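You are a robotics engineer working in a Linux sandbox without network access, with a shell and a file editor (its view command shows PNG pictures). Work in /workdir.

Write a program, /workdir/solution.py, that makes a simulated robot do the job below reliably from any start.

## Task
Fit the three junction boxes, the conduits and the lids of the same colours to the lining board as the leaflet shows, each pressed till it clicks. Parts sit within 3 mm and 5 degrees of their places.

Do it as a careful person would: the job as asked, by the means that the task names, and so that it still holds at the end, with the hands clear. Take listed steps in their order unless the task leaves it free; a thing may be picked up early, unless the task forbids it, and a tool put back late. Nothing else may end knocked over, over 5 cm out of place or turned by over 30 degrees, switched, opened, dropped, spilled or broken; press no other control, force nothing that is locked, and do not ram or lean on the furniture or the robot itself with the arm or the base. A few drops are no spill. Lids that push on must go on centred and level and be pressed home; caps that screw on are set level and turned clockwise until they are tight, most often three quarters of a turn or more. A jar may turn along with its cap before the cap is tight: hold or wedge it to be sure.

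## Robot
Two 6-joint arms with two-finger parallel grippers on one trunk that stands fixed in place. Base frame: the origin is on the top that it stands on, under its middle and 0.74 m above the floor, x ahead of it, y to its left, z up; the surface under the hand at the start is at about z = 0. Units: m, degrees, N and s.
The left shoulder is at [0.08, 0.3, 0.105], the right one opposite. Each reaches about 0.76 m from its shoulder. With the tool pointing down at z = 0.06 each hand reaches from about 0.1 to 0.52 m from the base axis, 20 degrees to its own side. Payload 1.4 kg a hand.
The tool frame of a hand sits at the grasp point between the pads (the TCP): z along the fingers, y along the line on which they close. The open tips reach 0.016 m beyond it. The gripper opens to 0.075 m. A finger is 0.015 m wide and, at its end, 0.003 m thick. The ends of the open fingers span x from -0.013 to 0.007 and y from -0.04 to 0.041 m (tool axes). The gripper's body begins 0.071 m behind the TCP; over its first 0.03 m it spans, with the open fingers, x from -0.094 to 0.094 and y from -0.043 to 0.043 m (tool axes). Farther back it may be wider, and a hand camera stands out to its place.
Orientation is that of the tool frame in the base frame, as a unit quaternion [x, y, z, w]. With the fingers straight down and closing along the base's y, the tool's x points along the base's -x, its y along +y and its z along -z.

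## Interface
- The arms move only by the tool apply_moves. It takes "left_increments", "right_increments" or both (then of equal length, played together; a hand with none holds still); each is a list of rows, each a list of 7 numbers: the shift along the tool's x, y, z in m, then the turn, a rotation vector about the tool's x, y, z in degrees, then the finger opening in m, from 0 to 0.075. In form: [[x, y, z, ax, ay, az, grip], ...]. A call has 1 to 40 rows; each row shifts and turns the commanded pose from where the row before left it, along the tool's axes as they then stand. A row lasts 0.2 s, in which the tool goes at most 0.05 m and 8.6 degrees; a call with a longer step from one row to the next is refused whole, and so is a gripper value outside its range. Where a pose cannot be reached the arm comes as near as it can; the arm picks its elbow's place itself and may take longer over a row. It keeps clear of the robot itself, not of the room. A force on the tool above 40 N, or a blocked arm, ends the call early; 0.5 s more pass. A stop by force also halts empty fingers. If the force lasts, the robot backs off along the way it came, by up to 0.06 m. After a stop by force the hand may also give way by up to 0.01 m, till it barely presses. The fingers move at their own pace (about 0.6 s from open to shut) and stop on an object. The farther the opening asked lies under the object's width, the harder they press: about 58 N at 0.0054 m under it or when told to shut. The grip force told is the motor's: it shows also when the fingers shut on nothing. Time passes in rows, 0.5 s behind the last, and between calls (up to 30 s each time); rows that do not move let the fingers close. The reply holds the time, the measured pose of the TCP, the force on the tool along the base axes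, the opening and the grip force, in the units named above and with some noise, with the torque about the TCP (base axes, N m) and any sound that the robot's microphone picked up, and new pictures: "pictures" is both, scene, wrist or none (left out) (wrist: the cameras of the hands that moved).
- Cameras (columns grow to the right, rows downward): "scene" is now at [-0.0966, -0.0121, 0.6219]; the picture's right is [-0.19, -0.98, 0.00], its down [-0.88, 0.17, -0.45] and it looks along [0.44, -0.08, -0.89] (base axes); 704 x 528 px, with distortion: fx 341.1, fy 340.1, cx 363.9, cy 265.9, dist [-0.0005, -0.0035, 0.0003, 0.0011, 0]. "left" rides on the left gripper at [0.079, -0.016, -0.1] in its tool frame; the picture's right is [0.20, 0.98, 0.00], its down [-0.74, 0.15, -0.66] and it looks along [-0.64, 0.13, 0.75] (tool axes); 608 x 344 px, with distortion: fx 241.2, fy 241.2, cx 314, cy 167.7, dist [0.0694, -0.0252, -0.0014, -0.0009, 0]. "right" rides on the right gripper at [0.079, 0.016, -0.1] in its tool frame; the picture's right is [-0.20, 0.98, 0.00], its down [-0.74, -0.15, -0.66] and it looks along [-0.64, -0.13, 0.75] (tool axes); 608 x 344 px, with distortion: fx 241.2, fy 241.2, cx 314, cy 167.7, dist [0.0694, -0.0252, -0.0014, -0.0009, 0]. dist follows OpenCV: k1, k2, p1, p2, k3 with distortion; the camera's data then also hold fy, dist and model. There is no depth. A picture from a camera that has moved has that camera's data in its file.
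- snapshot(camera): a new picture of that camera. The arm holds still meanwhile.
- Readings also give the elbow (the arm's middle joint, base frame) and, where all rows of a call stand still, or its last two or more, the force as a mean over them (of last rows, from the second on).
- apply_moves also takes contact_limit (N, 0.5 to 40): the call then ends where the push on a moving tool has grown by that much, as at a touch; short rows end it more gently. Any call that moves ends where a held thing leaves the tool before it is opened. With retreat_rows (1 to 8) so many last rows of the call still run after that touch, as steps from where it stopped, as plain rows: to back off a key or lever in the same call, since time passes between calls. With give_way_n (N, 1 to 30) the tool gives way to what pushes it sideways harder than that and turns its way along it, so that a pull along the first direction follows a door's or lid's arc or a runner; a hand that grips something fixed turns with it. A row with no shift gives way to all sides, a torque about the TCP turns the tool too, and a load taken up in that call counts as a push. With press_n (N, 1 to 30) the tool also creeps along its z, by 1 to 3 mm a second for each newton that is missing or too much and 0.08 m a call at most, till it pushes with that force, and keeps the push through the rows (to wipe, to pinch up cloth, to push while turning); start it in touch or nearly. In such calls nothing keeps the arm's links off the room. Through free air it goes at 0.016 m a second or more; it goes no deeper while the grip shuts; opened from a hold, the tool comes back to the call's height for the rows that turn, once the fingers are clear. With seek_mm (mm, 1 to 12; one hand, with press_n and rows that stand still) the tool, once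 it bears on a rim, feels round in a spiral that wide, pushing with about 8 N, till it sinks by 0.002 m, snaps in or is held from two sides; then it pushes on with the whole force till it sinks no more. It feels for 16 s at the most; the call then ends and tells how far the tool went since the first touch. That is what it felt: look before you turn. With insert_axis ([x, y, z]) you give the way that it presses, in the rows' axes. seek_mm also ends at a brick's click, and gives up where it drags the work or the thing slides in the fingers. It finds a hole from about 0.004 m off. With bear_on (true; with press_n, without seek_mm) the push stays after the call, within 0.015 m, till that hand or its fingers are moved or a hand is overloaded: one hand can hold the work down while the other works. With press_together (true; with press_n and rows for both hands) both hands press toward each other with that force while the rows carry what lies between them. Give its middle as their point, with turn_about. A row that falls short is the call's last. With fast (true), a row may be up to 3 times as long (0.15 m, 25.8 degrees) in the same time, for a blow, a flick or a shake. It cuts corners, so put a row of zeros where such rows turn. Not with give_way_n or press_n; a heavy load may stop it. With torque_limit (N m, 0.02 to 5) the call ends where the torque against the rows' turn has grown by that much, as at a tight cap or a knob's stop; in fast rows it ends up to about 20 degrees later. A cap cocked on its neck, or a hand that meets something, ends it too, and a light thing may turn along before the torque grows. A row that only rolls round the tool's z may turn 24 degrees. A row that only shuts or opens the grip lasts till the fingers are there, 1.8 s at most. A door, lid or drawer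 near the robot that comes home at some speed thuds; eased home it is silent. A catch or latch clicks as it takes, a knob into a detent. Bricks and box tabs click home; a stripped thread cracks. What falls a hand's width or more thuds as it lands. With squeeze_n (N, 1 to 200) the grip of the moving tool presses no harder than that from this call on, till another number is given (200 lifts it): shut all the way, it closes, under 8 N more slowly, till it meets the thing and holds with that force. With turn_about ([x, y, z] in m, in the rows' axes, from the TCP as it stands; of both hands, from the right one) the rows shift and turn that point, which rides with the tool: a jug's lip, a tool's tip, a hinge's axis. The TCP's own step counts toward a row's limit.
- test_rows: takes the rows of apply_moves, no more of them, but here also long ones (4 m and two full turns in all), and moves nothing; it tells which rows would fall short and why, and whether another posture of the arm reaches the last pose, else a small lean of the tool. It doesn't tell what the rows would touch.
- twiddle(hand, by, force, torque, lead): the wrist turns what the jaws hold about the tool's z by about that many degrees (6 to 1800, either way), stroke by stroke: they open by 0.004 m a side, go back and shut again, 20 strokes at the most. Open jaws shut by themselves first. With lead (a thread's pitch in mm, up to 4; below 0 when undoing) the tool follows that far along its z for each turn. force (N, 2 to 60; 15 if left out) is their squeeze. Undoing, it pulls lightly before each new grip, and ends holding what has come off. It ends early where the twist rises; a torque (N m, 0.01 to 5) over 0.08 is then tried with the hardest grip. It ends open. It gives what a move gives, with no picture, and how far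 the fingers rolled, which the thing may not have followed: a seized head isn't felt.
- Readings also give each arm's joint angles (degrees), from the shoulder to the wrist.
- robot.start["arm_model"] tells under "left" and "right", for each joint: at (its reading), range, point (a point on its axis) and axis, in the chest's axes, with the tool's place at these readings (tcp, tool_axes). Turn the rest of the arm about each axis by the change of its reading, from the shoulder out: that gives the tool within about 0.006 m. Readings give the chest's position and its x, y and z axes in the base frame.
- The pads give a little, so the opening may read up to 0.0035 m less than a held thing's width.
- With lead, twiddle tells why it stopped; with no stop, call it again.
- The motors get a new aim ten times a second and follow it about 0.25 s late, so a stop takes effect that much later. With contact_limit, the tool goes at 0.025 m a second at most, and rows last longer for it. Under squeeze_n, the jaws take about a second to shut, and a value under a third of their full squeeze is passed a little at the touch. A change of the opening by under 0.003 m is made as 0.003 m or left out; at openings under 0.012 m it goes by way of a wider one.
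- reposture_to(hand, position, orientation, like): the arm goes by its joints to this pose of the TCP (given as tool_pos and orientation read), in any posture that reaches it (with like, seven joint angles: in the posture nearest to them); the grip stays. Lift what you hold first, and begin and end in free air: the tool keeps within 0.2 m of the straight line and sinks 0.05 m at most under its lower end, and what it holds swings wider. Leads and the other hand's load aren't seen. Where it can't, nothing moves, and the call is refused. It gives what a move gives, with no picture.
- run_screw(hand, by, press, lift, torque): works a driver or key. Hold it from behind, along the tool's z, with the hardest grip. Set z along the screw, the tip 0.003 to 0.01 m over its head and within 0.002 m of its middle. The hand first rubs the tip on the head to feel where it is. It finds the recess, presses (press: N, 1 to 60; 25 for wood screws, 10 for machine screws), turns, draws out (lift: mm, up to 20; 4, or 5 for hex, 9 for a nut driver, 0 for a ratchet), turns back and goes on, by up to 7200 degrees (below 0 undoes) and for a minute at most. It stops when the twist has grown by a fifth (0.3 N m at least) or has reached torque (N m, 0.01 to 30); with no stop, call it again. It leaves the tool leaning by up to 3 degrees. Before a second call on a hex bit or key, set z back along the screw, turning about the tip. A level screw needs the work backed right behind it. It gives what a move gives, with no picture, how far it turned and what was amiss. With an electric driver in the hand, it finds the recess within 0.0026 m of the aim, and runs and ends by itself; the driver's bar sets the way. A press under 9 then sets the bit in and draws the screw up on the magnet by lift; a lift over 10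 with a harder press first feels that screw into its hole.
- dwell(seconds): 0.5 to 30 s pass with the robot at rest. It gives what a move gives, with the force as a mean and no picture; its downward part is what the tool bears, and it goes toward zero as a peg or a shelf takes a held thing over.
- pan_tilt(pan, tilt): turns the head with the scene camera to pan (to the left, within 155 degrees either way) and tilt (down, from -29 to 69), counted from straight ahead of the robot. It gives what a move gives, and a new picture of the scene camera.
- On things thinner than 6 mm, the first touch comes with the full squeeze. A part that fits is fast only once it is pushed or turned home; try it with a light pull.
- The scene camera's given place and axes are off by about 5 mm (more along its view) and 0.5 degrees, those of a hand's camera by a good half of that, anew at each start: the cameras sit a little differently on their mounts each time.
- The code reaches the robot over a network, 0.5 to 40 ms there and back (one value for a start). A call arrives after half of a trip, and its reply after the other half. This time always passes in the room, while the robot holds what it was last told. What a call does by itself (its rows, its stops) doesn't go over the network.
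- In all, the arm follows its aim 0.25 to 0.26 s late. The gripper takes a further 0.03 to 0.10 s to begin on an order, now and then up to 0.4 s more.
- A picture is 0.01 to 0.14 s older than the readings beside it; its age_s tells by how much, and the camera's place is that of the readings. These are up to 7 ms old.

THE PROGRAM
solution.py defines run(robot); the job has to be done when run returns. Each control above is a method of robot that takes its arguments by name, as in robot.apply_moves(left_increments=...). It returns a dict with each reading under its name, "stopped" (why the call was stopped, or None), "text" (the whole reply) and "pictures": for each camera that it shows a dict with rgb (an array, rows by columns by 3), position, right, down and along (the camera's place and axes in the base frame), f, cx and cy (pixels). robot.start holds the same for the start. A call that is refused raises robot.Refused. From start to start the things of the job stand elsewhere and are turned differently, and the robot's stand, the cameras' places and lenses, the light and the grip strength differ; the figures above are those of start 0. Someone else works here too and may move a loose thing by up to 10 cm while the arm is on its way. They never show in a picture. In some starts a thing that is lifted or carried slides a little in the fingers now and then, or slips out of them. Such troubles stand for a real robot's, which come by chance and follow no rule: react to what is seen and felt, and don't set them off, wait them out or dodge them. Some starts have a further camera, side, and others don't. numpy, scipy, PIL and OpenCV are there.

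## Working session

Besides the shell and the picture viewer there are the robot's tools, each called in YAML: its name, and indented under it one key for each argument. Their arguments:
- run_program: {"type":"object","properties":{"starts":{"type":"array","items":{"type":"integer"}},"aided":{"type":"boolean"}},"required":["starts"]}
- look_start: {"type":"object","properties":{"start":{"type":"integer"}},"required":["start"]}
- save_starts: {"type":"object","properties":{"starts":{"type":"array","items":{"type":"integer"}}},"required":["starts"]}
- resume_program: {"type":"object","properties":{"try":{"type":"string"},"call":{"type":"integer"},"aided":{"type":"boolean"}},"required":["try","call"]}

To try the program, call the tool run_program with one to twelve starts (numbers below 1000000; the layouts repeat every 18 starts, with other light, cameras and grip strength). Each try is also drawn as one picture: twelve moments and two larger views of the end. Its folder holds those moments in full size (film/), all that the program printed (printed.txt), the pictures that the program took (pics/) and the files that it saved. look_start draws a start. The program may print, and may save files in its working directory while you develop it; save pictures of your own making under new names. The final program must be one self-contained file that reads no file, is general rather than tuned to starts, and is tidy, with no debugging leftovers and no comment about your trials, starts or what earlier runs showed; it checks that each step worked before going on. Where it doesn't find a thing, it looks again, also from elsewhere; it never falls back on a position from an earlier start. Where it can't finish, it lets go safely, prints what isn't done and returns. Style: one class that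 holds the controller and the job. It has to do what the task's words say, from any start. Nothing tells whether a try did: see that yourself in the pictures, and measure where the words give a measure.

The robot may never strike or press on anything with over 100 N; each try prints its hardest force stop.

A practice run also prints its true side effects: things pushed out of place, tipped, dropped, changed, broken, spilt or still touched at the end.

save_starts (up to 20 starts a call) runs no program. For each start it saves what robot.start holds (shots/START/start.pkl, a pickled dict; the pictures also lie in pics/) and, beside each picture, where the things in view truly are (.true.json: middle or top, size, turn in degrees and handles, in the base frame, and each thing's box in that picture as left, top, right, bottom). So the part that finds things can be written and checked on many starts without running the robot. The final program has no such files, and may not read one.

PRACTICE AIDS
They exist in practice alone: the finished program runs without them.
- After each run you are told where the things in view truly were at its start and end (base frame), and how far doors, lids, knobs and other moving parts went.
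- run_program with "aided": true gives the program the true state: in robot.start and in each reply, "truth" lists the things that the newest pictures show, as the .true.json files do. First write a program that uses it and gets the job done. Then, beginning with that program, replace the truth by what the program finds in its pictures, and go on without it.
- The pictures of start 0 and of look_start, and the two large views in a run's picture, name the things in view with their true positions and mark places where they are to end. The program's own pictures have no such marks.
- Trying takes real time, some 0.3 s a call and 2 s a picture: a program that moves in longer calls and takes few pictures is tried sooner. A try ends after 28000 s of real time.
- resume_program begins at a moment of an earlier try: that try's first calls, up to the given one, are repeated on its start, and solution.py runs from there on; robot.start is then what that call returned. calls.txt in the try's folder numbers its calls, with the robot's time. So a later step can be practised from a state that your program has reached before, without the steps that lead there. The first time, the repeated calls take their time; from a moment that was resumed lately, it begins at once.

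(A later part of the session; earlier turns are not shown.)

```bash
cd /workdir && sed -n 420,800p solution.py
```

```text
def ridges(light, cell):
    """How much each cell of a plan view looks like a light strip no wider than a conduit."""
    return ramp(cv2.morphologyEx(light, cv2.MORPH_TOPHAT, disc(2 * round(0.015 / cell) + 1)), 0.03, 0.15)


def plan_view(pictures, height, cell, area=TABLE):
    """A grid over the table at this height, and a function that resamples one image a picture on it."""
    grid = np.stack(np.meshgrid(np.arange(*area[0], cell), np.arange(*area[1], cell), height, indexing='ij'), -1)[:, :, 0]
    pixels = [project(picture, move(inv(picture.pose), grid)) for picture in pictures]
    off_centre = np.array([abs(2 * at / picture.size - 1).max(-1) for picture, at in zip(pictures, pixels)])

    def resample(images):
        layers = np.array([sample(image.astype(np.float32), at) for image, at in zip(images, pixels)])
        return np.take_along_axis(layers, off_centre.argmin(0)[None], 0)[0] * (off_centre.min(0) < 0.99)

    return grid, resample


def best_overlay(views, grid, patches, headings):
    """Score and pose at which weighted rectangles (view, weight, x0, x1, y0, y1) cover the most of plan views."""
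    cell, best = 1000 * (grid[1, 0, 0] - grid[0, 0, 0]), (-np.inf, None)
    radius = int(np.hypot(*abs(np.array(patches)[:, 2:].reshape(-1, 2, 2)).max((0, 2))) / cell) + 1
    offsets = np.c_[np.mgrid[-radius:radius + 1, -radius:radius + 1].reshape(2, -1).T * cell, np.zeros((2 * radius + 1) ** 2)]
    for heading in headings:
        x, y, _ = move(rz(-heading), offsets).T.reshape(3, 2 * radius + 1, -1)
        kernels = np.zeros((len(views),) + x.shape, np.float32)
        for view, weight, x0, x1, y0, y1 in patches:
            kernels[view] += weight * ramp(np.minimum(x - x0, x1 - x), -cell / 2, cell / 2) * ramp(np.minimum(y - y0, y1 - y), -cell / 2, cell / 2)
        score = sum(cv2.filter2D(view, -1, kernel, borderType=cv2.BORDER_CONSTANT) for view, kernel in zip(views, kernels))
        score /= np.maximum(kernels, 0).sum()
        if score.max() > best[0]:
            best = score.max(), shift(*grid.reshape(-1, 3)[score.argmax()]) @ rz(heading)
    return best


def cast(scene, directions):
    """Depth, material, surface normal and scene index of what each ray meets first."""
    count = len(directions)
    depth, material = np.full(count, 9.0), np.full(count, BACKGROUND)
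    normal, which = np.zeros((count, 3)), np.full(count, -1)
    units = directions / norm(directions)[:, None]
    for index, (model, pose) in enumerate(scene):
        middle = move(pose, model.corners.mean(0))[0]
        near = np.flatnonzero(norm(np.cross(units, middle)) < norm(move(pose, model.corners) - middle).max())
        normals = model.planes[:, :3] @ pose[:3, :3].T
        slope = (directions[near] @ normals.T + 1e-12).astype(np.float32)
        reach = (normals @ pose[:3, 3] - model.planes[:, 3]).astype(np.float32) / slope
        entries = np.where(slope < 0, reach, np.float32(-9))
        enter = np.maximum.reduceat(entries, model.first, axis=1)
        leave = np.minimum.reduceat(np.where(slope > 0, reach, np.float32(9)), model.first, axis=1)
        enter[(enter >= leave) | (enter < 0.005)] = 9
        hit = enter.min(1) < depth[near]
        solid, near = enter[hit].argmin(1), near[hit]
        face = np.where(model.owner == solid[:, None], entries[hit], -9).argmax(1)
        depth[near], material[near], normal[near], which[near] = enter[hit].min(1), model.materials[solid], normals[face], index
    return depth, material, normal, which


def render(picture, scene, cell=4):
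    """Coarse images of the depth, the material and the scene index that the picture should show."""
    grid = np.mgrid[0:picture.size[0]:cell, 0:picture.size[1]:cell].T
    depth, material, _, which = cast(scene, rays(picture, grid + (cell - 1) / 2))
    return [cv2.resize(image.reshape(grid.shape[:2]).astype(np.float32), tuple(picture.size), interpolation=cv2.INTER_NEAREST)
            for image in (depth, material, which)]


def visible_edges(picture, scene, most=1500):
    """Points on the first model's edges that should show, with the materials on both sides of them."""
    model, pose = scene[0]
    points, eye = move(pose, model.points), inv(pose)[:3, 3] - model.points
    left, right = (eye * model.left).sum(1) > 0, (eye * model.right).sum(1) > 0
    rounded = (model.left * model.right).sum(1) > 0.9
    pixels = project(picture, points)
    shown = np.flatnonzero(np.where(rounded, left != right, left | right) & inside(picture, pixels, 3)
                           & (norm(points[:, :2]) < 1.7 * points[:, 2]))
    if len(shown) < 10:
        return None
    shown = shown[np.linspace(0, len(shown) - 1, min(most, len(shown))).astype(int)]
    points, pixels = points[shown], pixels[shown]
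    along = project(picture, points + 1e-4 * model.tangents[shown] @ pose[:3, :3].T) - pixels
    along /= norm(along)[:, None] + 1e-12
    across = along @ [[0, 1], [-1, 0]]
    probes = pixels + np.array([-1.6, -0.05, 0.05, 1.6])[:, None, None] * across
    depth, material, normal, which = (a.reshape(4, -1, *a.shape[1:]) for a in cast(scene, rays(picture, probes)))
    nearest = depth[1:3].min(0) - points[:, 2]
    keep = (nearest > -0.0015) & (nearest < 0.002) & (which[1:3] == 0).any(0)
    keep &= (material[1] != material[2]) | ((normal[1] * normal[2]).sum(1) < 0.8) | (abs(depth[1] - depth[2]) > 0.004)
    keep &= (material[0] == material[1]) & (material[2] == material[3]) & (material[1:3] != DARK).any(0)
    if keep.sum() < 10:
        return None
    return SimpleNamespace(points=model.points[shown[keep]], pixels=pixels[keep], along=along[keep], across=across[keep],
                           behind=material[0, keep], ahead=material[3, keep])


def match_edges(picture, edges, reach):
    """For each edge point, how far across it the picture's best edge lies, and how good that is."""
    steps = np.arange(-reach - 2, reach + 2.01, 0.5)
    pixels = edges.pixels[:, None] + steps[:, None] * edges.across[:, None]
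    profile = sum(sample(picture.sharp, pixels + k * edges.along[:, None]) for k in (-1.5, 0, 1.5)) / 3
    slope = norm(profile[:, 5:-3] - profile[:, 3:-5])
    looks, rows = np.array([sample(image, pixels) for image in picture.looks]), np.arange(len(pixels))
    behind, ahead = looks[edges.behind, rows], looks[edges.ahead, rows]
    change = (behind - ahead)[:, :-8] - (behind - ahead)[:, 8:]
    crease = np.where(edges.behind[:, None] <= WOOD, 0.5 * np.minimum(behind[:, :-8], behind[:, 8:]), 0.5)
    unmarked = (edges.behind == edges.ahead) | (np.minimum(edges.behind, edges.ahead) > DARK)
    quality = np.where(unmarked[:, None], crease, ramp(change, 0, 0.67)) * slope / (slope + 0.08) * ramp(slope, 0.015, 0.04)
    quality *= np.exp(-0.5 * (steps[4:-4] / reach) ** 2)
    quality = quality[:, 1:-1] * (slope[:, 1:-1] >= slope[:, :-2]) * (slope[:, 1:-1] > slope[:, 2:])
    best = quality.argmax(1)
    before, at, after = (slope[rows, best + k] for k in range(3))
    refinement = 0.25 * np.clip((before - after) / np.minimum(before - 2 * at + after, -1e-6), -1, 1)
    return steps[best + 5] + refinement, quality[rows, best]


def contrast(picture, material, pixels, outward, width):
    """How well each pixel lies on the outline of a material; pale things show only as a step in brightness."""
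    image, width = (picture.light, width / 3) if material == PALE else (picture.looks[material], width)
    image, reach = cv2.GaussianBlur(image, (0, 0), 0.6 * width), 0.7 * width * outward
    step = sample(image, pixels - reach) - sample(image, pixels + reach)
    return np.maximum(step, -0.5 * step) / (abs(step) + 0.12) if material == PALE else step


def align(picture, scene, doubt, count=1500):
    """Coarse pose of the first model: a random search for where its outline meets changes of material."""
    (model, prior), rng = scene[0], np.random.default_rng(0)
    steps = rng.multivariate_normal(np.zeros(6), doubt, 3 * count)
    best, weights = np.zeros(6), inv(doubt)
    uncovered = (render(picture, scene[1:])[1] != DARK).astype(np.float32)
    for number, width in enumerate((10, 7, 5, 3)):
        edges = visible_edges(picture, [(model, prior @ twist(best))] + scene[1:] * (number > 0))
        if edges is None:
            break
        material = np.minimum(edges.behind, edges.ahead)
        odds = ((edges.behind != edges.ahead) | (material == PALE)) * np.array([3, 3, 3, 1, 0, 1, 0, 0])[material]
        if np.count_nonzero(odds) < 10:
            break
        chosen = rng.choice(len(odds), min(np.count_nonzero(odds), 250), replace=False, p=odds / odds.sum())
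        outward = edges.across[chosen] * np.where(edges.behind == material, 1, -1)[chosen, None]
        steps[0] = best
        pixels = project(picture, move(prior @ twist(steps), edges.points[chosen]).astype(np.float32))
        support = np.zeros(pixels.shape[:2])
        for kind in set(material[chosen]):
            mine = material[chosen] == kind
            support[:, mine] = contrast(picture, kind, pixels[:, mine], outward[mine], width)
        score = (support * inside(picture, pixels) * sample(uncovered, pixels)).mean(1) - 0.002 * (steps @ weights * steps).sum(1)
        elite = steps[np.argsort(-score)[:count // 30]]
        best = elite[0]
        steps = rng.choice(elite, count) + rng.multivariate_normal(np.zeros(6), 0.3 * np.cov(elite.T) + 0.002 * doubt, count)
    return prior @ twist(best)


def track(picture, scene, doubt, start=None, reaches=(6, 4, 2.5, 2)):
    """Fine pose of the first model by a robust fit of its edges, with its covariance and the share that fits."""
    (model, prior), weights = scene[0], inv(doubt)
    pose = prior if start is None else start
    for reach in reaches:
        edges = visible_edges(picture, [(model, pose)] + scene[1:])
        if edges is None:
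            return SimpleNamespace(pose=prior, doubt=doubt, fit=0.0, count=0)
        offset, quality = match_edges(picture, edges, reach)
        goal = edges.pixels + offset[:, None] * edges.across
        for scale in (reach / 2, reach / 3.5, max(reach / 6, 0.5)):
            nudged = pose @ twist(np.r_[np.zeros((1, 6)), 1e-5 * np.eye(6)])
            misses = ((goal - project(picture, move(nudged, edges.points))) * edges.across).sum(-1)
            miss, slopes = misses[0], (misses[0] - misses[1:]) / 1e-5
            weighted = 0.45 * slopes * quality / (1 + (miss / scale) ** 2) ** 2
            information = weighted @ slopes.T + weights
            pose = pose @ twist(np.linalg.solve(information, weighted @ miss - weights @ between(prior, pose)))
    fit = np.mean((abs(miss) < 1) & (quality > 0.1))
    return SimpleNamespace(pose=pose, doubt=inv(information), fit=fit, count=len(miss))


def overhang(picture, scene):
    """How far the first model, a tube, must slide for its nearest end in view to meet the first break in its even skin."""
    model, pose = scene[0]
    (half, radius, _), eye = model.corners.max(0), inv(pose)[:3, 3]
    slides = np.arange(-min(0.06, 0.8 * half), 0.04, 0.0005)
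    facing = np.arctan2(eye[2], eye[1]) + np.radians(np.linspace(-50, 50, 9))
    for side in np.sign(eye[0]) * np.array([1, -1]):
        skin = move(pose, shift(side * (half + slides[:, None]), radius * np.cos(facing), radius * np.sin(facing))[..., :3, 3])
        pixels = project(picture, skin)
        cover = cast(scene[1:], (skin / skin[..., 2:]).reshape(-1, 3))[0].reshape(skin.shape[:2])
        shown = (inside(picture, pixels, 2) & (cover > skin[..., 2] - 0.004)).mean(1) > 0.7
        colours = sample(picture.sharp, pixels)
        change = np.median(norm(colours[4:] - colours[:-4]), axis=1) * shown[4:] * shown[:-4]
        if change.max() > 0.12:
            first = np.argmax(change > max(0.1, 0.3 * change.max()))
            return side * slides[2 + first + change[first:first + 8].argmax()]
    return None


# ---------------------------------------------------------------- the job

WIDEST = 0.075
TUCKED = (-15, 85, 70, 0, 0)
PARKED, REARED = (136, 38, 50, 75, 0, 0), (126, -24, 70, 50, 0, 0)
FRICTION = np.array([0.2, 0.65, -0.7, 0.7, 0.5, 0.45])
STIFFNESS = np.array([80, 80, 80, 10, 10, 10])  # N m per radian
# The errors of a camera's place: joint offsets, then twists of the base, of the hand, and one that changes with posture.
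ARM_ERROR = np.r_[0, 0.8, 0.4, 0, 0, 0, 0, 0, -0.002, 0, np.radians(-0.9), 0, np.zeros(12)]
ARM_DOUBT = np.diag(np.r_[np.square([1.5, 1.5, 1.5, 3.5, 2.5, 3.5]), spread((12, 6, 2.5), (0.3, 0.4, 0.1)).diagonal(),
                          spread(2, 1.5).diagonal(), spread(2, 0.4).diagonal()])
DOUBTS = {'left': ARM_DOUBT, 'right': ARM_DOUBT,
          'scene': np.diag(np.r_[np.zeros(12), spread((4, 4, 7), 0.5).diagonal(), spread(1, 0.25).diagonal()])}
ON_TABLE = spread((8, 8, 0.3), (0.1, 0.1, 8))
FIXED = spread(0.01, 0.001)


class Setback(Exception):
    """A step did not work as planned."""


class Fitter:
    """Finds the parts, carries them to the board, presses them home and checks them."""

    def __init__(self, robot):
        self.robot, self.reply = robot, robot.start
        self.aim = {hand: self.reading(hand) for hand in SIDE}
        self.opening = dict.fromkeys(SIDE, WIDEST)
        self.mount = {hand: inv(self.aim[hand]) @ prepare(robot.start['pictures'][hand], hand).given for hand in SIDE}
        self.fingers = {hand: inv(self.mount[hand]) for hand in SIDE}
        self.error = {camera: ARM_ERROR * (camera in SIDE) for camera in DOUBTS}
        self.doubt = dict(DOUBTS)
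        self.last_place = dict.fromkeys(self.error, np.eye(4))
        self.calibrated, self.parked, self.clicked = set(), set(), False
        self.board, self.rack, self.leaflet, self.stand = (
            SimpleNamespace(name=name, model=model(), pose=None, doubt=ON_TABLE, holder=None)
            for name, model in (('board', board_model), ('rack', rack_model), ('leaflet', leaflet_model), ('stand', stand_model)))
        self.stand.pose = np.eye(4)
        self.parts = make_parts()

    # ------------------------------------------------------------ where things are

    def reading(self, hand):
        turned = Rotation.from_quat(self.reply[hand + '_orientation']).as_rotvec()
        return twist(np.r_[self.reply[hand + '_tool_pos'], turned])

    def joints(self, hand):
        return inverse(hand, self.reading(hand))

    def camera_pose(self, camera, given, error):
        """Where a camera that is read to be at `given` truly is, with these errors."""
        offset = twist(error[..., 12:18] + error[..., 18:])
        if camera not in SIDE:
            return given @ offset
        joints = inverse(camera, given @ inv(self.mount[camera]))
        return twist(error[..., 6:12]) @ forward(camera, joints + sag(joints) + error[..., :6]) @ offset @ inv(self.fingers[camera])

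    def tool_offset(self, hand):
        return twist(self.error[hand][12:18] + self.error[hand][18:])

    def tool_pose(self, hand, joints=None):
        """The true pose of the tool at these joint readings."""
        joints, error = self.joints(hand) if joints is None else joints, self.error[hand]
        return twist(error[6:12]) @ forward(hand, joints + sag(joints) + error[:6]) @ self.tool_offset(hand)

    def joints_for(self, hand, tool):
        """The joint readings at which the tool truly has this pose."""
        error = self.error[hand]
        joints = inverse(hand, inv(twist(error[6:12])) @ tool @ inv(self.tool_offset(hand))) - error[:6]
        return joints - sag(joints)

    def standing(self, without=None):
        """Everything whose place is known and that no hand holds."""
        return [thing for thing in (self.board, self.rack, self.leaflet, self.stand, *self.parts)
                if thing.pose is not None and thing.holder is None and thing is not without]

    def arms(self, pictures):
        """The links of the arms that did not take these pictures."""
        return [SimpleNamespace(model=model, pose=pose) for hand in SIDE if hand != pictures[0].camera
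                for model, pose in zip(LINKS, links(hand, self.joints(hand)))]

    def load(self, hand):
        return next((part for part in self.parts if part.holder == hand), None)

    # ------------------------------------------------------------ looking

    def take_picture(self, camera):
        picture = prepare(self.robot.snapshot(camera=camera)['pictures'][camera], camera)
        if camera in SIDE:
            picture.given = self.reading(camera) @ self.mount[camera]
        distance, angle = apart(self.last_place[camera], picture.given)
        kept = np.r_[np.ones(18), np.full(6, 0.98 * np.exp(-distance / 0.25 - angle / 60))]
        self.error[camera], self.doubt[camera] = self.error[camera] * kept, self.doubt[camera] * np.outer(kept, kept)
        self.doubt[camera][18:, 18:] += (1 - kept[-1] ** 2) * DOUBTS[camera][18:, 18:]
        self.last_place[camera] = picture.given
        picture.pose = self.camera_pose(camera, picture.given, self.error[camera])
        return picture

    def scene(self, picture, without=None):
        """The models that may hide something in this picture."""
        scene, hand = [(thing.model, inv(picture.pose) @ thing.pose) for thing in self.standing(without)], picture.camera
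        if hand in SIDE:
            tool, part = self.fingers[hand], self.load(hand)
            scene += [(finger_model(round(1000 * self.reply[hand + '_finger_gap'])), tool), (PALM, tool)]
            if part is not None and part is not without:
                scene.append((part.model, tool @ inv(part.grasp)))
        return scene

    def sight(self, picture, thing, guesses=np.eye(4)[None], least=0.4, by_end=False):
        """Fit a standing thing's model to a picture, and correct both its pose and the camera's by what is seen.

        False if it is not seen, or so far off that it must have been moved.
        """
        camera = picture.camera
        error, doubt = self.error[camera], self.doubt[camera]
        expected = inv(self.camera_pose(camera, picture.given, error + np.r_[np.zeros((1, 24)), 1e-5 * np.eye(24)])) @ thing.pose
        slopes = between(expected[0], expected[1:]).T / 1e-5
        total, others = slopes @ doubt @ slopes.T + thing.doubt, self.scene(picture, thing)
        rough = align(picture, [(thing.model, expected[0])] + others, total + spread(4, 0.5))
        fits = [track(picture, [(thing.model, expected[0] @ guess)] + others, carried(total, inv(guess)), rough @ guess)
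                for guess in guesses]
        best = int(np.argmax([found.fit + 0.03 * (found is fits[0]) for found in fits]))
        found, guess = fits[best], guesses[best]
        if found.fit < least or found.count < 40:
            return False
        if by_end:
            slide = overhang(picture, [(thing.model, found.pose)] + others)
            if slide is None:
                return False
            found.pose = found.pose @ shift(slide)
            guess = shift((inv(expected[0]) @ found.pose)[0, 3])
        miss = between(expected[0], found.pose @ inv(guess))
        if thing is not self.board and miss @ inv(total) @ miss > 16:
            return False
        gain, pose = doubt @ slopes.T @ inv(total), thing.pose
        for _ in range(3):
            miss = between(inv(self.camera_pose(camera, picture.given, error)) @ pose, found.pose @ inv(guess))
            error, pose = error + gain @ miss, pose @ twist(thing.doubt @ inv(total) @ miss)
        self.error[camera], self.doubt[camera] = error, doubt - gain @ (total - carried(found.doubt, guess)) @ gain.T
        thing.pose, picture.pose = pose @ guess, self.camera_pose(camera, picture.given, error)
        return True

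    def sight_fingers(self, picture):
        """Measure where the fingers are in their camera's view; the camera is least sure along that view."""
        hand = picture.camera
        model, nominal = finger_model(round(1000 * self.reply[hand + '_finger_gap'])), inv(self.mount[hand])
        scene, doubt = [(model, nominal), (PALM, nominal)], carried(spread((3, 3, 6), 0.3), self.mount[hand])
        offsets = product((-0.007, 0, 0.007), (-0.005, 0, 0.005), (-0.009, 0, 0.009))
        fits = [track(picture, scene, doubt, shift(*offset) @ nominal, (10, 6, 4, 2.5, 2)) for offset in offsets]
        found = max(fits, key=lambda found: found.fit)
        if found.fit > 0.55:
            self.fingers[hand] = found.pose
        return found.fit > 0.55

    def sight_load(self, picture, part):
        """Correct how a part sits in the hand: the pads centre and square it, but it can slide and swivel between them."""
        tool, pads = self.fingers[picture.camera], part.taken @ shift(z=0.008)
        scene = [(part.model, tool @ inv(part.taken))] + self.scene(picture, part)
        nudges = [shift(x, 0, z) for x, z in product((0, -0.003, 0.003), repeat=2)]
        slips = [shift(0.005), shift(-0.005), shift(z=0.006), shift(z=0.012), *ry([-15, -7, 7, 15])]

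        def merit(found):
            distance, angle = apart(part.taken, inv(found.pose) @ tool)
            return found.fit - min(0.08, 12 * distance + 0.015 * angle)

        def search(grasp, changes, slide, swivel, reach):
            doubt = carried(spread((slide, 0.4, slide), (0.3, swivel, 0.3)), pads) + spread(0, (0, 0, part.spin))
            starts = [tool @ change @ inv(grasp) for change in changes]
            return max((track(picture, scene, doubt, start, (reach, 6, 4, 2.5, 2)) for start in starts), key=merit)

        found = search(part.grasp, nudges, 2, 1.5, 6)
        while found.fit < 0.8:
            slipped = search(inv(found.pose) @ tool, slips, 5, 6, 10)
            if merit(slipped) < merit(found) + 0.04:
                break
            found = slipped
        if found.fit < (0.33 if part.material == PALE else 0.45):
            return False
        part.grasp = inv(found.pose) @ tool
        distance, angle = apart(part.taken, part.grasp)
        if distance > 0.005 or angle > 4:
            part.taken = part.taken @ twist(between(part.taken, part.grasp) * (1, 0, 1, 0, 1, 0))
        return True
    # ------------------------------------------------------------ finding things

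    def survey(self):
        """Park both arms and find everything loose with the head camera; what it misses keeps its last known pose."""
        self.park()
```

```bash
cd /workdir && sed -n 800,1130p solution.py
```

```text
        self.park()
        pictures = self.look_round()
        if self.board.pose is None:
            self.find_board(pictures)
        for picture in pictures:
            self.sight(picture, self.board)
        earlier = [(part, part.pose) for part in self.parts if part.pose is None or part.pose[2, 3] < BOARD_TOP - 0.005]
        for part, _ in earlier:
            part.pose = None
        self.find_leaflet(pictures)
        self.find_rack(pictures)
        self.find_parts(pictures)
        if self.missing():
            self.park(posture=REARED)
            self.find_parts(self.look_round())
        for part, pose in earlier:
            if part.pose is None:
                part.pose = pose

    def search(self, part):
        """Look over the table for a part with the hands' cameras."""
        for hand, (radius, azimuth) in product(SIDE, ((0.5, 60), (0.5, 20), (0.5, -20), (0.3, -50))):
            self.take_up(hand)
            place = shift(0.06, 0.3 * SIDE[hand]) @ rz(azimuth * SIDE[hand]) @ shift(radius)
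            self.travel(hand, self.viewpoint(hand, place[:3, 3]))
            self.find_parts([self.take_picture(hand)])
            if part.pose is not None:
                return
        raise Setback('it is not to be seen')

    def missing(self):
        return [part for part in self.parts if part.pose is None]

    def find_parts(self, pictures):
        for part in self.missing():
            if part.material in COLOURS:
                self.find_coloured(pictures, part)
        self.find_conduits(pictures, [part for part in self.missing() if part.kind == 'conduit'])

    def look_round(self):
        pictures = []
        for pan in (38, -38, 0):
            self.robot.pan_tilt(pan=pan, tilt=55)
            self.reply = self.robot.dwell(seconds=0.5)
            pictures.append(self.take_picture('scene'))
        return pictures

    @staticmethod
    def best_picture(pictures, pose):
        """The picture that shows this pose nearest to its middle."""
        places = np.array([(inv(picture.pose) @ pose)[:3, 3] for picture in pictures])
        return pictures[np.argmax(places[:, 2] / norm(places))]

    def find_board(self, pictures):
        """The board is a wooden rectangle with three holes and a coloured label beside each."""
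        grid, resample = plan_view(pictures, BOARD_TOP, 0.006)
        patches = [(WOOD, -1, -135, 135, -220, 220), (WOOD, 2, -115, 115, -200, 200)]
        for colour, (x, y) in HOLES.items():
            label = np.sign(y) * 173
            patches += [(WOOD, -3, x - 24, x + 24, y - 24, y + 24), (colour, 20, x - 20, x + 20, label - 6, label + 6)]
        views = [resample([picture.looks[material] for picture in pictures]) for material in range(WOOD + 1)]
        self.board.pose = best_overlay(views, grid, patches, range(0, 360, 5))[1]
        self.board.doubt = spread((12, 12, 0.01), (0.001, 0.001, 3))
        if not self.sight(pictures[-1], self.board):
            self.board.pose = None
            raise Setback('the board is not to be seen')
        self.board.doubt = FIXED

    def hidden(self, pictures, resample, things):
        """Plan view of where these things cover the table."""
        return resample([render(picture, [(thing.model, inv(picture.pose) @ thing.pose) for thing in things], 2)[2] >= 0
                         for picture in pictures])

    def find_leaflet(self, pictures):
        """The leaflet is told by its drawings of the boxes, which lie at two heights."""
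        views, patches = [], []
        for height, x, half, places in ((0.225, 29, 8, (21, -82, -182)), (0.177, 3, 12, (55, -45, -146))):
            grid, resample = plan_view(pictures, height, 0.004)
            for colour, y in zip(COLOURS, places):
                patches += [(len(views), weight, x - r, x + r, y - r, y + r) for weight, r in ((1.2, half), (-0.2, 2 * half))]
                views.append(resample([picture.looks[colour] for picture in pictures]))
        score, pose = best_overlay(views, grid, patches, range(-40, 41, 2))
        if score > 0.3:
            self.leaflet.pose = shift(z=-height) @ pose

    def find_rack(self, pictures):
        """The rack is the wood that is left over."""
        grid, resample = plan_view(pictures, 0.01, 0.004)
        free = 1 - self.hidden(pictures, resample, self.standing(self.rack))
        wood = resample([picture.looks[WOOD] for picture in pictures]) * free
        tubes = ridges(resample([picture.light for picture in pictures]), 0.004) * (1 - wood) * free
        patches = [(0, 2, -42, 42, -88, 88), (0, -1, -60, 60, -105, 105), (1, 0.6, -42, 42, -88, 88)]
        score, pose = best_overlay([wood, tubes], grid, patches, range(-90, 90, 3))
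        if score > 0.3:
            self.rack.pose, self.rack.doubt = shift(z=-0.01) @ pose, spread((4, 4, 0.1), (0.1, 0.1, 1.5))
            self.sight(self.best_picture(pictures, self.rack.pose), self.rack, least=0.3)

    def find_coloured(self, pictures, part):
        """Put a box or lid on the unclaimed blob of its colour that its outline covers best."""
        colour, cell, best = part.material, 0.002, 0
        grid, resample = plan_view(pictures, 0.0, cell)
        own = cv2.morphologyEx(resample([picture.looks[colour] for picture in pictures]), cv2.MORPH_CLOSE, disc(13))
        unclear = resample([np.maximum(picture.looks[:WOOD].sum(0), ramp(-picture.light, -3.6, -3.2)) for picture in pictures])
        claimed = [thing for thing in self.standing() if thing is self.leaflet or getattr(thing, 'material', None) == colour]
        evidence = (own - 1 + np.maximum(own, unclear)) * (1 - self.hidden(pictures, resample, claimed + self.arms(pictures)))
        _, _, stats, centres = cv2.connectedComponentsWithStats((evidence > 0).astype(np.uint8))
        for column, row in centres[1:][stats[1:, cv2.CC_STAT_AREA] * cell ** 2 > 0.001].astype(int):
            spot = shift(*grid[row, column])
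            eye = self.best_picture(pictures, spot).pose[:3, 3]
            window = np.s_[max(row - 60, 0):row + 60, max(column - 60, 0):column + 60]
            for pose in spot @ rz(np.arange(0, 90, 10)) @ shift(z=part.rest):
                corners = move(pose, part.model.corners)
                shadow = (eye + (corners - eye) * eye[2] / (eye[2] - corners[:, 2:]))[:, :2]
                middle, outline = shadow.mean(0), np.zeros((101, 101), np.float32)
                cv2.fillConvexPoly(outline, cv2.convexHull(((shadow - middle) / cell + 50.5)[:, ::-1].astype(np.int32)), 1)
                score = cv2.filter2D(evidence[window], -1, outline, borderType=cv2.BORDER_CONSTANT)
                if score.max() > max(best, 0.4 * outline.sum()):
                    offset = (grid[window].reshape(-1, 3)[score.argmax(), :2] - middle) * (1 - pose[2, 3] / eye[2])
                    best, part.pose = score.max(), shift(*offset) @ pose
        if best:
            part.doubt = spread((3, 3, 0.3), (0.1, 0.1, 6))
            self.sight(self.best_picture(pictures, part.pose), part, part.guesses, 0.3)
            part.doubt = ON_TABLE

    def find_conduits(self, pictures, parts):
        """Conduits are grey ridges that are lighter than the table beside them; the longest is taken first."""
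        height, cell = 0.016, 0.003
        grid, resample = plan_view(pictures, height, cell)
        light = resample([picture.light for picture in pictures])
        grey = 1 - resample([np.minimum(picture.looks[:WOOD + 1].sum(0), 1) for picture in pictures])
        on_rack = cv2.erode(self.hidden(pictures, resample, [thing for thing in self.standing() if thing is self.rack]), disc(5))
        covered = self.hidden(pictures, resample, self.standing(self.rack) + self.arms(pictures))
        evidence = (2 * np.maximum(ridges(light, cell), on_rack) * grey - 1) * (1 - covered)
        evidence[(light == 0) | (np.hypot(grid[..., 0], abs(grid[..., 1]) - 0.3) > 0.72)] = -1
        for part in sorted(parts, key=lambda part: -part.length):
            half = 500 * part.length
            patches = [(0, 1, -half, half, -4, 4), (1, -0.5, half + 5, half + 35, -4, 4), (1, -0.5, -half - 35, -half - 5, -4, 4)]
            score, pose = best_overlay([evidence, np.maximum(evidence, 0)], grid, patches, range(0, 180, 3))
            if score > 0.15:
                local = move(inv(pose), grid)
                evidence[(abs(local[..., 0]) < part.length / 2 + 0.01) & (abs(local[..., 1]) < 0.012)] = -0.5
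                part.pose = pose
                self.lay_down(part, self.best_picture(pictures, pose).pose[:3, 3], 0.005)

    def lay_down(self, part, eye, above):
        """Slide a conduit along the lines of sight till it rests on the table or the rack."""
        places = np.linspace(-0.5, 0.5, 41) * part.length
        seen = move(part.pose, np.outer(places, (1, 0, 0)))
        heights = np.full(len(places), part.rest)
        for _ in range(2):
            points = eye + (seen - eye) * ((heights + above - eye[2]) / (seen[:, 2] - eye[2]))[:, None]
            x, y, _ = np.ones((3, len(places))) if self.rack.pose is None else abs(move(inv(self.rack.pose), points)).T
            props = part.rest + (y < 0.088) * (x < 0.04) * np.where(x > 0.024, 0.012, 0.003)
            slopes = np.linspace(-0.25, 0.25, 101)
            middles = (props - np.outer(slopes, places)).max(1)
            best = np.argmin(middles + 1e-4 * abs(slopes))
            heights = middles[best] + slopes[best] * places
        along = points[-1] - points[0]
        part.pose = shift(*points[20, :2], heights[20]) @ rz(np.degrees(np.arctan2(along[1], along[0]))) @ ry(-np.degrees(slopes[best]))
        height, tilt = (4, max(3, 0.5 / part.length)) if ((y < 0.105) & (x < 0.057)).any() else (1, 1)
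        part.doubt = spread((8, 6, height), (0.01, tilt, 0.6 / part.length))

    # ------------------------------------------------------------ moving

    def play(self, hand, poses, **options):
        """Lead an arm's aim through these poses; False if the robot stopped on the way."""
        rows, fell_short = [], False
        for pose in poses:
            step = between(self.aim[hand], pose)
            offset, turned = step[:3].round(4), np.degrees(step[3:]).round(1)
            self.aim[hand] = self.aim[hand] @ twist(np.r_[offset, np.radians(turned)])
            rows.append([*offset.tolist(), *turned.tolist(), self.opening[hand]])
        for first in range(0, len(rows), 40):
            self.reply = self.robot.apply_moves(**{hand + '_increments': rows[first:first + 40]}, pictures='none', **options)
            fell_short |= 'out of reach' in self.reply['text']
            for sound in re.findall('snap|click|pop', self.reply.get('heard', '')):
                self.clicked = sound != 'pop'
            if self.reply['stopped']:
                break
        if fell_short or self.reply['stopped']:
            self.aim[hand] = self.reading(hand)
        return not self.reply['stopped']

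    def follow(self, hand, waypoints, step=0.035, **options):
        """Turn the joints evenly from each waypoint to the next."""
        path, poses = np.array([inverse(hand, self.aim[hand]), *waypoints]), []
        if not (path[1:, 2] > STRETCHED).all():
            raise Setback('a pose is out of reach')
        for a, b in zip(path, path[1:]):
            fine = forward(hand, np.linspace(a, b, 21))
            distance, angle = apart(fine[:-1], fine[1:])
            count = int(20 * max(distance.max() / step, angle.max() / 8)) + 1
            poses += list(forward(hand, np.linspace(a, b, count + 1)[1:])) + [fine[-1]] * (count > 1)
        return self.play(hand, poses, **options)

    def glide(self, hand, *tools, step=0.01, **options):
        """Move the tool straight from pose to pose, leading each joint by as much as its friction holds it back."""
        stops, waypoints = [self.tool_pose(hand), *tools], []
        for a, b in zip(stops, stops[1:]):
            count = int(apart(a, b)[0] / step) + 1
            path = self.joints_for(hand, a @ twist(np.linspace(0, 1, count + 1)[:, None] * between(a, b)))
            waypoints += list(path[1:] + abs(FRICTION) * np.tanh((path[1:] - path[0]) / 0.15))
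        return self.follow(hand, waypoints, **options)

    def reach(self, hand, tool):
        """Glide to a pose and make up for what the arm trails behind; False if something holds it back."""
        self.glide(hand, tool)
        for _ in range(2):
            if 0.003 < apart(self.tool_pose(hand), tool)[0] < 0.02 and self.reply[hand + '_force'][2] < 12:
                self.follow(hand, [inverse(hand, self.aim[hand]) + self.joints_for(hand, tool) - self.joints(hand)] * 3)
        return apart(self.tool_pose(hand), tool)[0] < 0.006

    def settle(self, hand, tool):
        """Bring the tool exactly to a nearby pose in free air: a fading shake frees the joints from their friction."""
        goal = self.joints_for(hand, tool)
        fade = np.linspace(2, 0, 11) * (-1) ** np.arange(11)
        for _ in range(3):
            if not self.follow(hand, [goal, *(goal + np.outer(fade, FRICTION))]):
                raise Setback('the arm was stopped')
            self.aim[hand] = self.reading(hand)
            distance, angle = apart(self.tool_pose(hand), tool)
            if distance < 0.0012 and angle < 0.4:
                return

    def pushing(self, hand, joints, grasp, force):
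        """The aim at which the soft joints, held at these angles, push a grasped part straight down."""
        nudged = joints[..., None, :] + np.degrees(1e-4) * np.eye(7, 6, -1)
        heights = (self.tool_pose(hand, nudged) @ inv(grasp)[..., None, :, :])[..., 2, 3]
        return joints - np.degrees(force * (heights[..., 1:] - heights[..., :1]) / 1e-4 / STIFFNESS)

    def bear_down(self, part, poses, force, shake):
        """Push a held part down along these poses; a shake overcomes the joints' friction."""
        path = self.pushing(part.holder, self.joints_for(part.holder, poses @ part.grasp), part.grasp, force)
        return self.follow(part.holder, np.clip(path + np.outer(shake * (-1) ** np.arange(len(path)), FRICTION), LOWEST, HIGHEST))

    def set_fingers(self, hand, opening):
        self.opening[hand] = float(np.clip(opening, 0, WIDEST))
        self.play(hand, [self.aim[hand]] * 3)

    def room(self, hand, joints, gap, things, load=None, most=0.03):
        """How far the arm, the hand and its load stay from these things, for each row of joint angles."""
        spheres, tools = hand_spheres(hand, gap), self.tool_pose(hand, joints)
        room = np.minimum(clearance(things, move(tools, spheres[:, :3]), spheres[:, 3], most), fold_room(hand, joints))
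        room = np.minimum(room, clearance(things, arm_spheres(hand, joints + self.error[hand][:6]), 0.045, most))
        if load is not None:
            points = move(tools @ inv(load.grasp), load.model.points[::len(load.model.points) // 120])
            room = np.minimum(room, np.minimum(clearance(things, points, 0, most), off_upper_arm(hand, joints, points).min(-1) - 0.045))
        return room

    @staticmethod
    def routes(hand, start, goal):
        """Waypoints from one posture to another: ever higher arches, also drawn in, and at last with the arm tucked up."""
        heights = (0, 0.025, 0.05, 0.08, 0.12, 0.17)
        arches = [*product(heights, heights, [1.0]), *product(heights[2:], heights[2:], (0.33, 0.25))]
        for a, b, radius in sorted(arches, key=lambda arch: sum(arch[:2]) + max(arch[:2]) + 0.1 * (1 - arch[2])):
            drawn_in = [raised(hand, start, a, radius), raised(hand, goal, b, radius)] * (radius < 1)
            yield [raised(hand, start, a)] * (a > 0) + drawn_in + [raised(hand, goal, b)] * (b > 0) + [goal]
        tucked = [np.r_[end[0], TUCKED[:4], end[5]] for end in (start, goal)]
        for height in (0.05, 0):
            yield [raised(hand, start, height), *tucked, raised(hand, goal, height), goal]

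    def travel(self, hand, goal):
        """Go to these joint angles by the first route that keeps clear of everything, or else by the best."""
        if np.isnan(goal).any():
            raise Setback('a pose is out of reach')
        if hand in self.parked:
            self.parked.remove(hand)
            self.follow(hand, [np.r_[REARED[0] * SIDE[hand], TUCKED], np.r_[goal[0], TUCKED]])
        start, choices = self.joints(hand), []
        for route in self.routes(hand, start, goal):
            path = np.vstack([np.linspace(a, b, int(abs(b - a).max() / 3) + 3) for a, b in zip([start] + route, route)])
            room = self.room(hand, path, self.reply[hand + '_finger_gap'], self.standing(), self.load(hand))
            places = forward(hand, path)[:, :3, 3]
            gone = np.r_[0, np.cumsum(norm(np.diff(places * (1, 1, 0.2), axis=0)))]
            needed = np.minimum(0.028, np.minimum(room[0] + 0.3 * gone, room[-1] + 0.3 * (gone[-1] - gone)) - 0.003)
            lacking = max((needed - room).max(), 0)
            choices.append((lacking + 0.04 * places[:, 2].max(), route))
            if not lacking:
                break
        if not self.follow(hand, min(choices, key=lambda choice: choice[0])[1]):
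            raise Setback('the arm was stopped')

    def park(self, hands=tuple(SIDE), posture=PARKED):
        """Fold arms away to the rear, where they hide little and are in nobody's way."""
        for hand in hands:
            goal = np.r_[posture[0] * SIDE[hand], posture[1:]]
            if hand not in self.parked:
                self.travel(hand, np.r_[self.joints(hand)[0], TUCKED])
                self.follow(hand, [np.r_[goal[0], TUCKED]])
                self.parked.add(hand)
            if abs(self.joints(hand) - goal).max() > 15:
                self.follow(hand, [goal])

    def viewpoint(self, hand, point, roll=0.0):
        """Joint angles from which a hand's camera sees this point from well above everything."""
        base = shift(0.06, 0.3 * SIDE[hand])
        x, y = point[:2] - base[:2, 3]
        radii = np.clip(np.hypot(x, y) - 0.12, 0.2, 0.42) - np.arange(0, 0.2, 0.02)
        tools = base @ rz(np.degrees(np.arctan2(y, x))) @ shift(radii[:, None], 0, 0.17) @ ry(-np.arange(0, 41, 4)) @ rz(roll) @ DOWN
        joints = self.joints_for(hand, tools).reshape(-1, 6)
        joints = joints[slack(joints) > 4]
        return joints[np.argmax(self.room(hand, joints, WIDEST, self.standing(), most=0.05).round(3))]

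    def vantage(self, hand, part, tool):
        """Joint angles near a grasp from which the camera looks steeply down on the part, or on one end of a long one."""
        slides = np.linspace(-1, 1, 15) * (0.6 * part.length + 0.06) if part.length else 0
        slide, lift, lean, roll = (axis.ravel() for axis in np.meshgrid(
            slides, part.hover + np.array([0.015, 0.04, 0.07]), np.arange(-30, 31, 10), (0, -40, 40, -80, 80)))
        tools = shift(z=lift) @ part.pose @ shift(slide) @ inv(part.pose) @ tool @ ry(lean) @ rz(roll)
        joints = self.joints_for(hand, tools)
        able = slack(joints) > 1
        if not able.any():
            raise Setback('it is out of reach')
        joints, cameras = joints[able], tools[able] @ inv(self.fingers[hand])
        places = np.outer((-1, 1), (part.length / 2, max(part.length / 2 - 0.05, 0)))
        marks = move(part.pose, part.model.corners.mean(0) + np.outer(places, (1, 0, 0)))
        seen, sight_lines = move(inv(cameras), marks), cameras[:, None, :3, 3] - marks
        x, y = seen[..., 0] / seen[..., 2], seen[..., 1] / seen[..., 2]
        along = marks[:, None] + np.linspace(0.08, 0.7, 8)[:, None] * sight_lines[:, :, None]
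        hidden = ramp(-clearance(self.standing(part), along, 0), -0.006, 0)
        cost = 3 * (ramp(abs(x), 0.7, 1.1) + ramp(abs(y + 0.35), 0.15, 0.35) + hidden) + norm(sight_lines[..., :2]) / sight_lines[..., 2]
        cost = (cost[:, ::2] + 3 * ramp(abs(y[:, 1::2]), 0.6, 0.75)).min(1) + norm(joints - self.joints_for(hand, tool)) / 100
        cost += 20 * ramp(-self.room(hand, joints, WIDEST, self.standing()), -0.015, 0)
        return joints[cost.argmin()]

    def take_up(self, hand):
        """Make this the working arm; the first time, learn its errors from some views of the board."""
        self.park([other for other in SIDE if other != hand])
        if hand in self.calibrated:
            return
        seen, fingers_seen = 0, False
```

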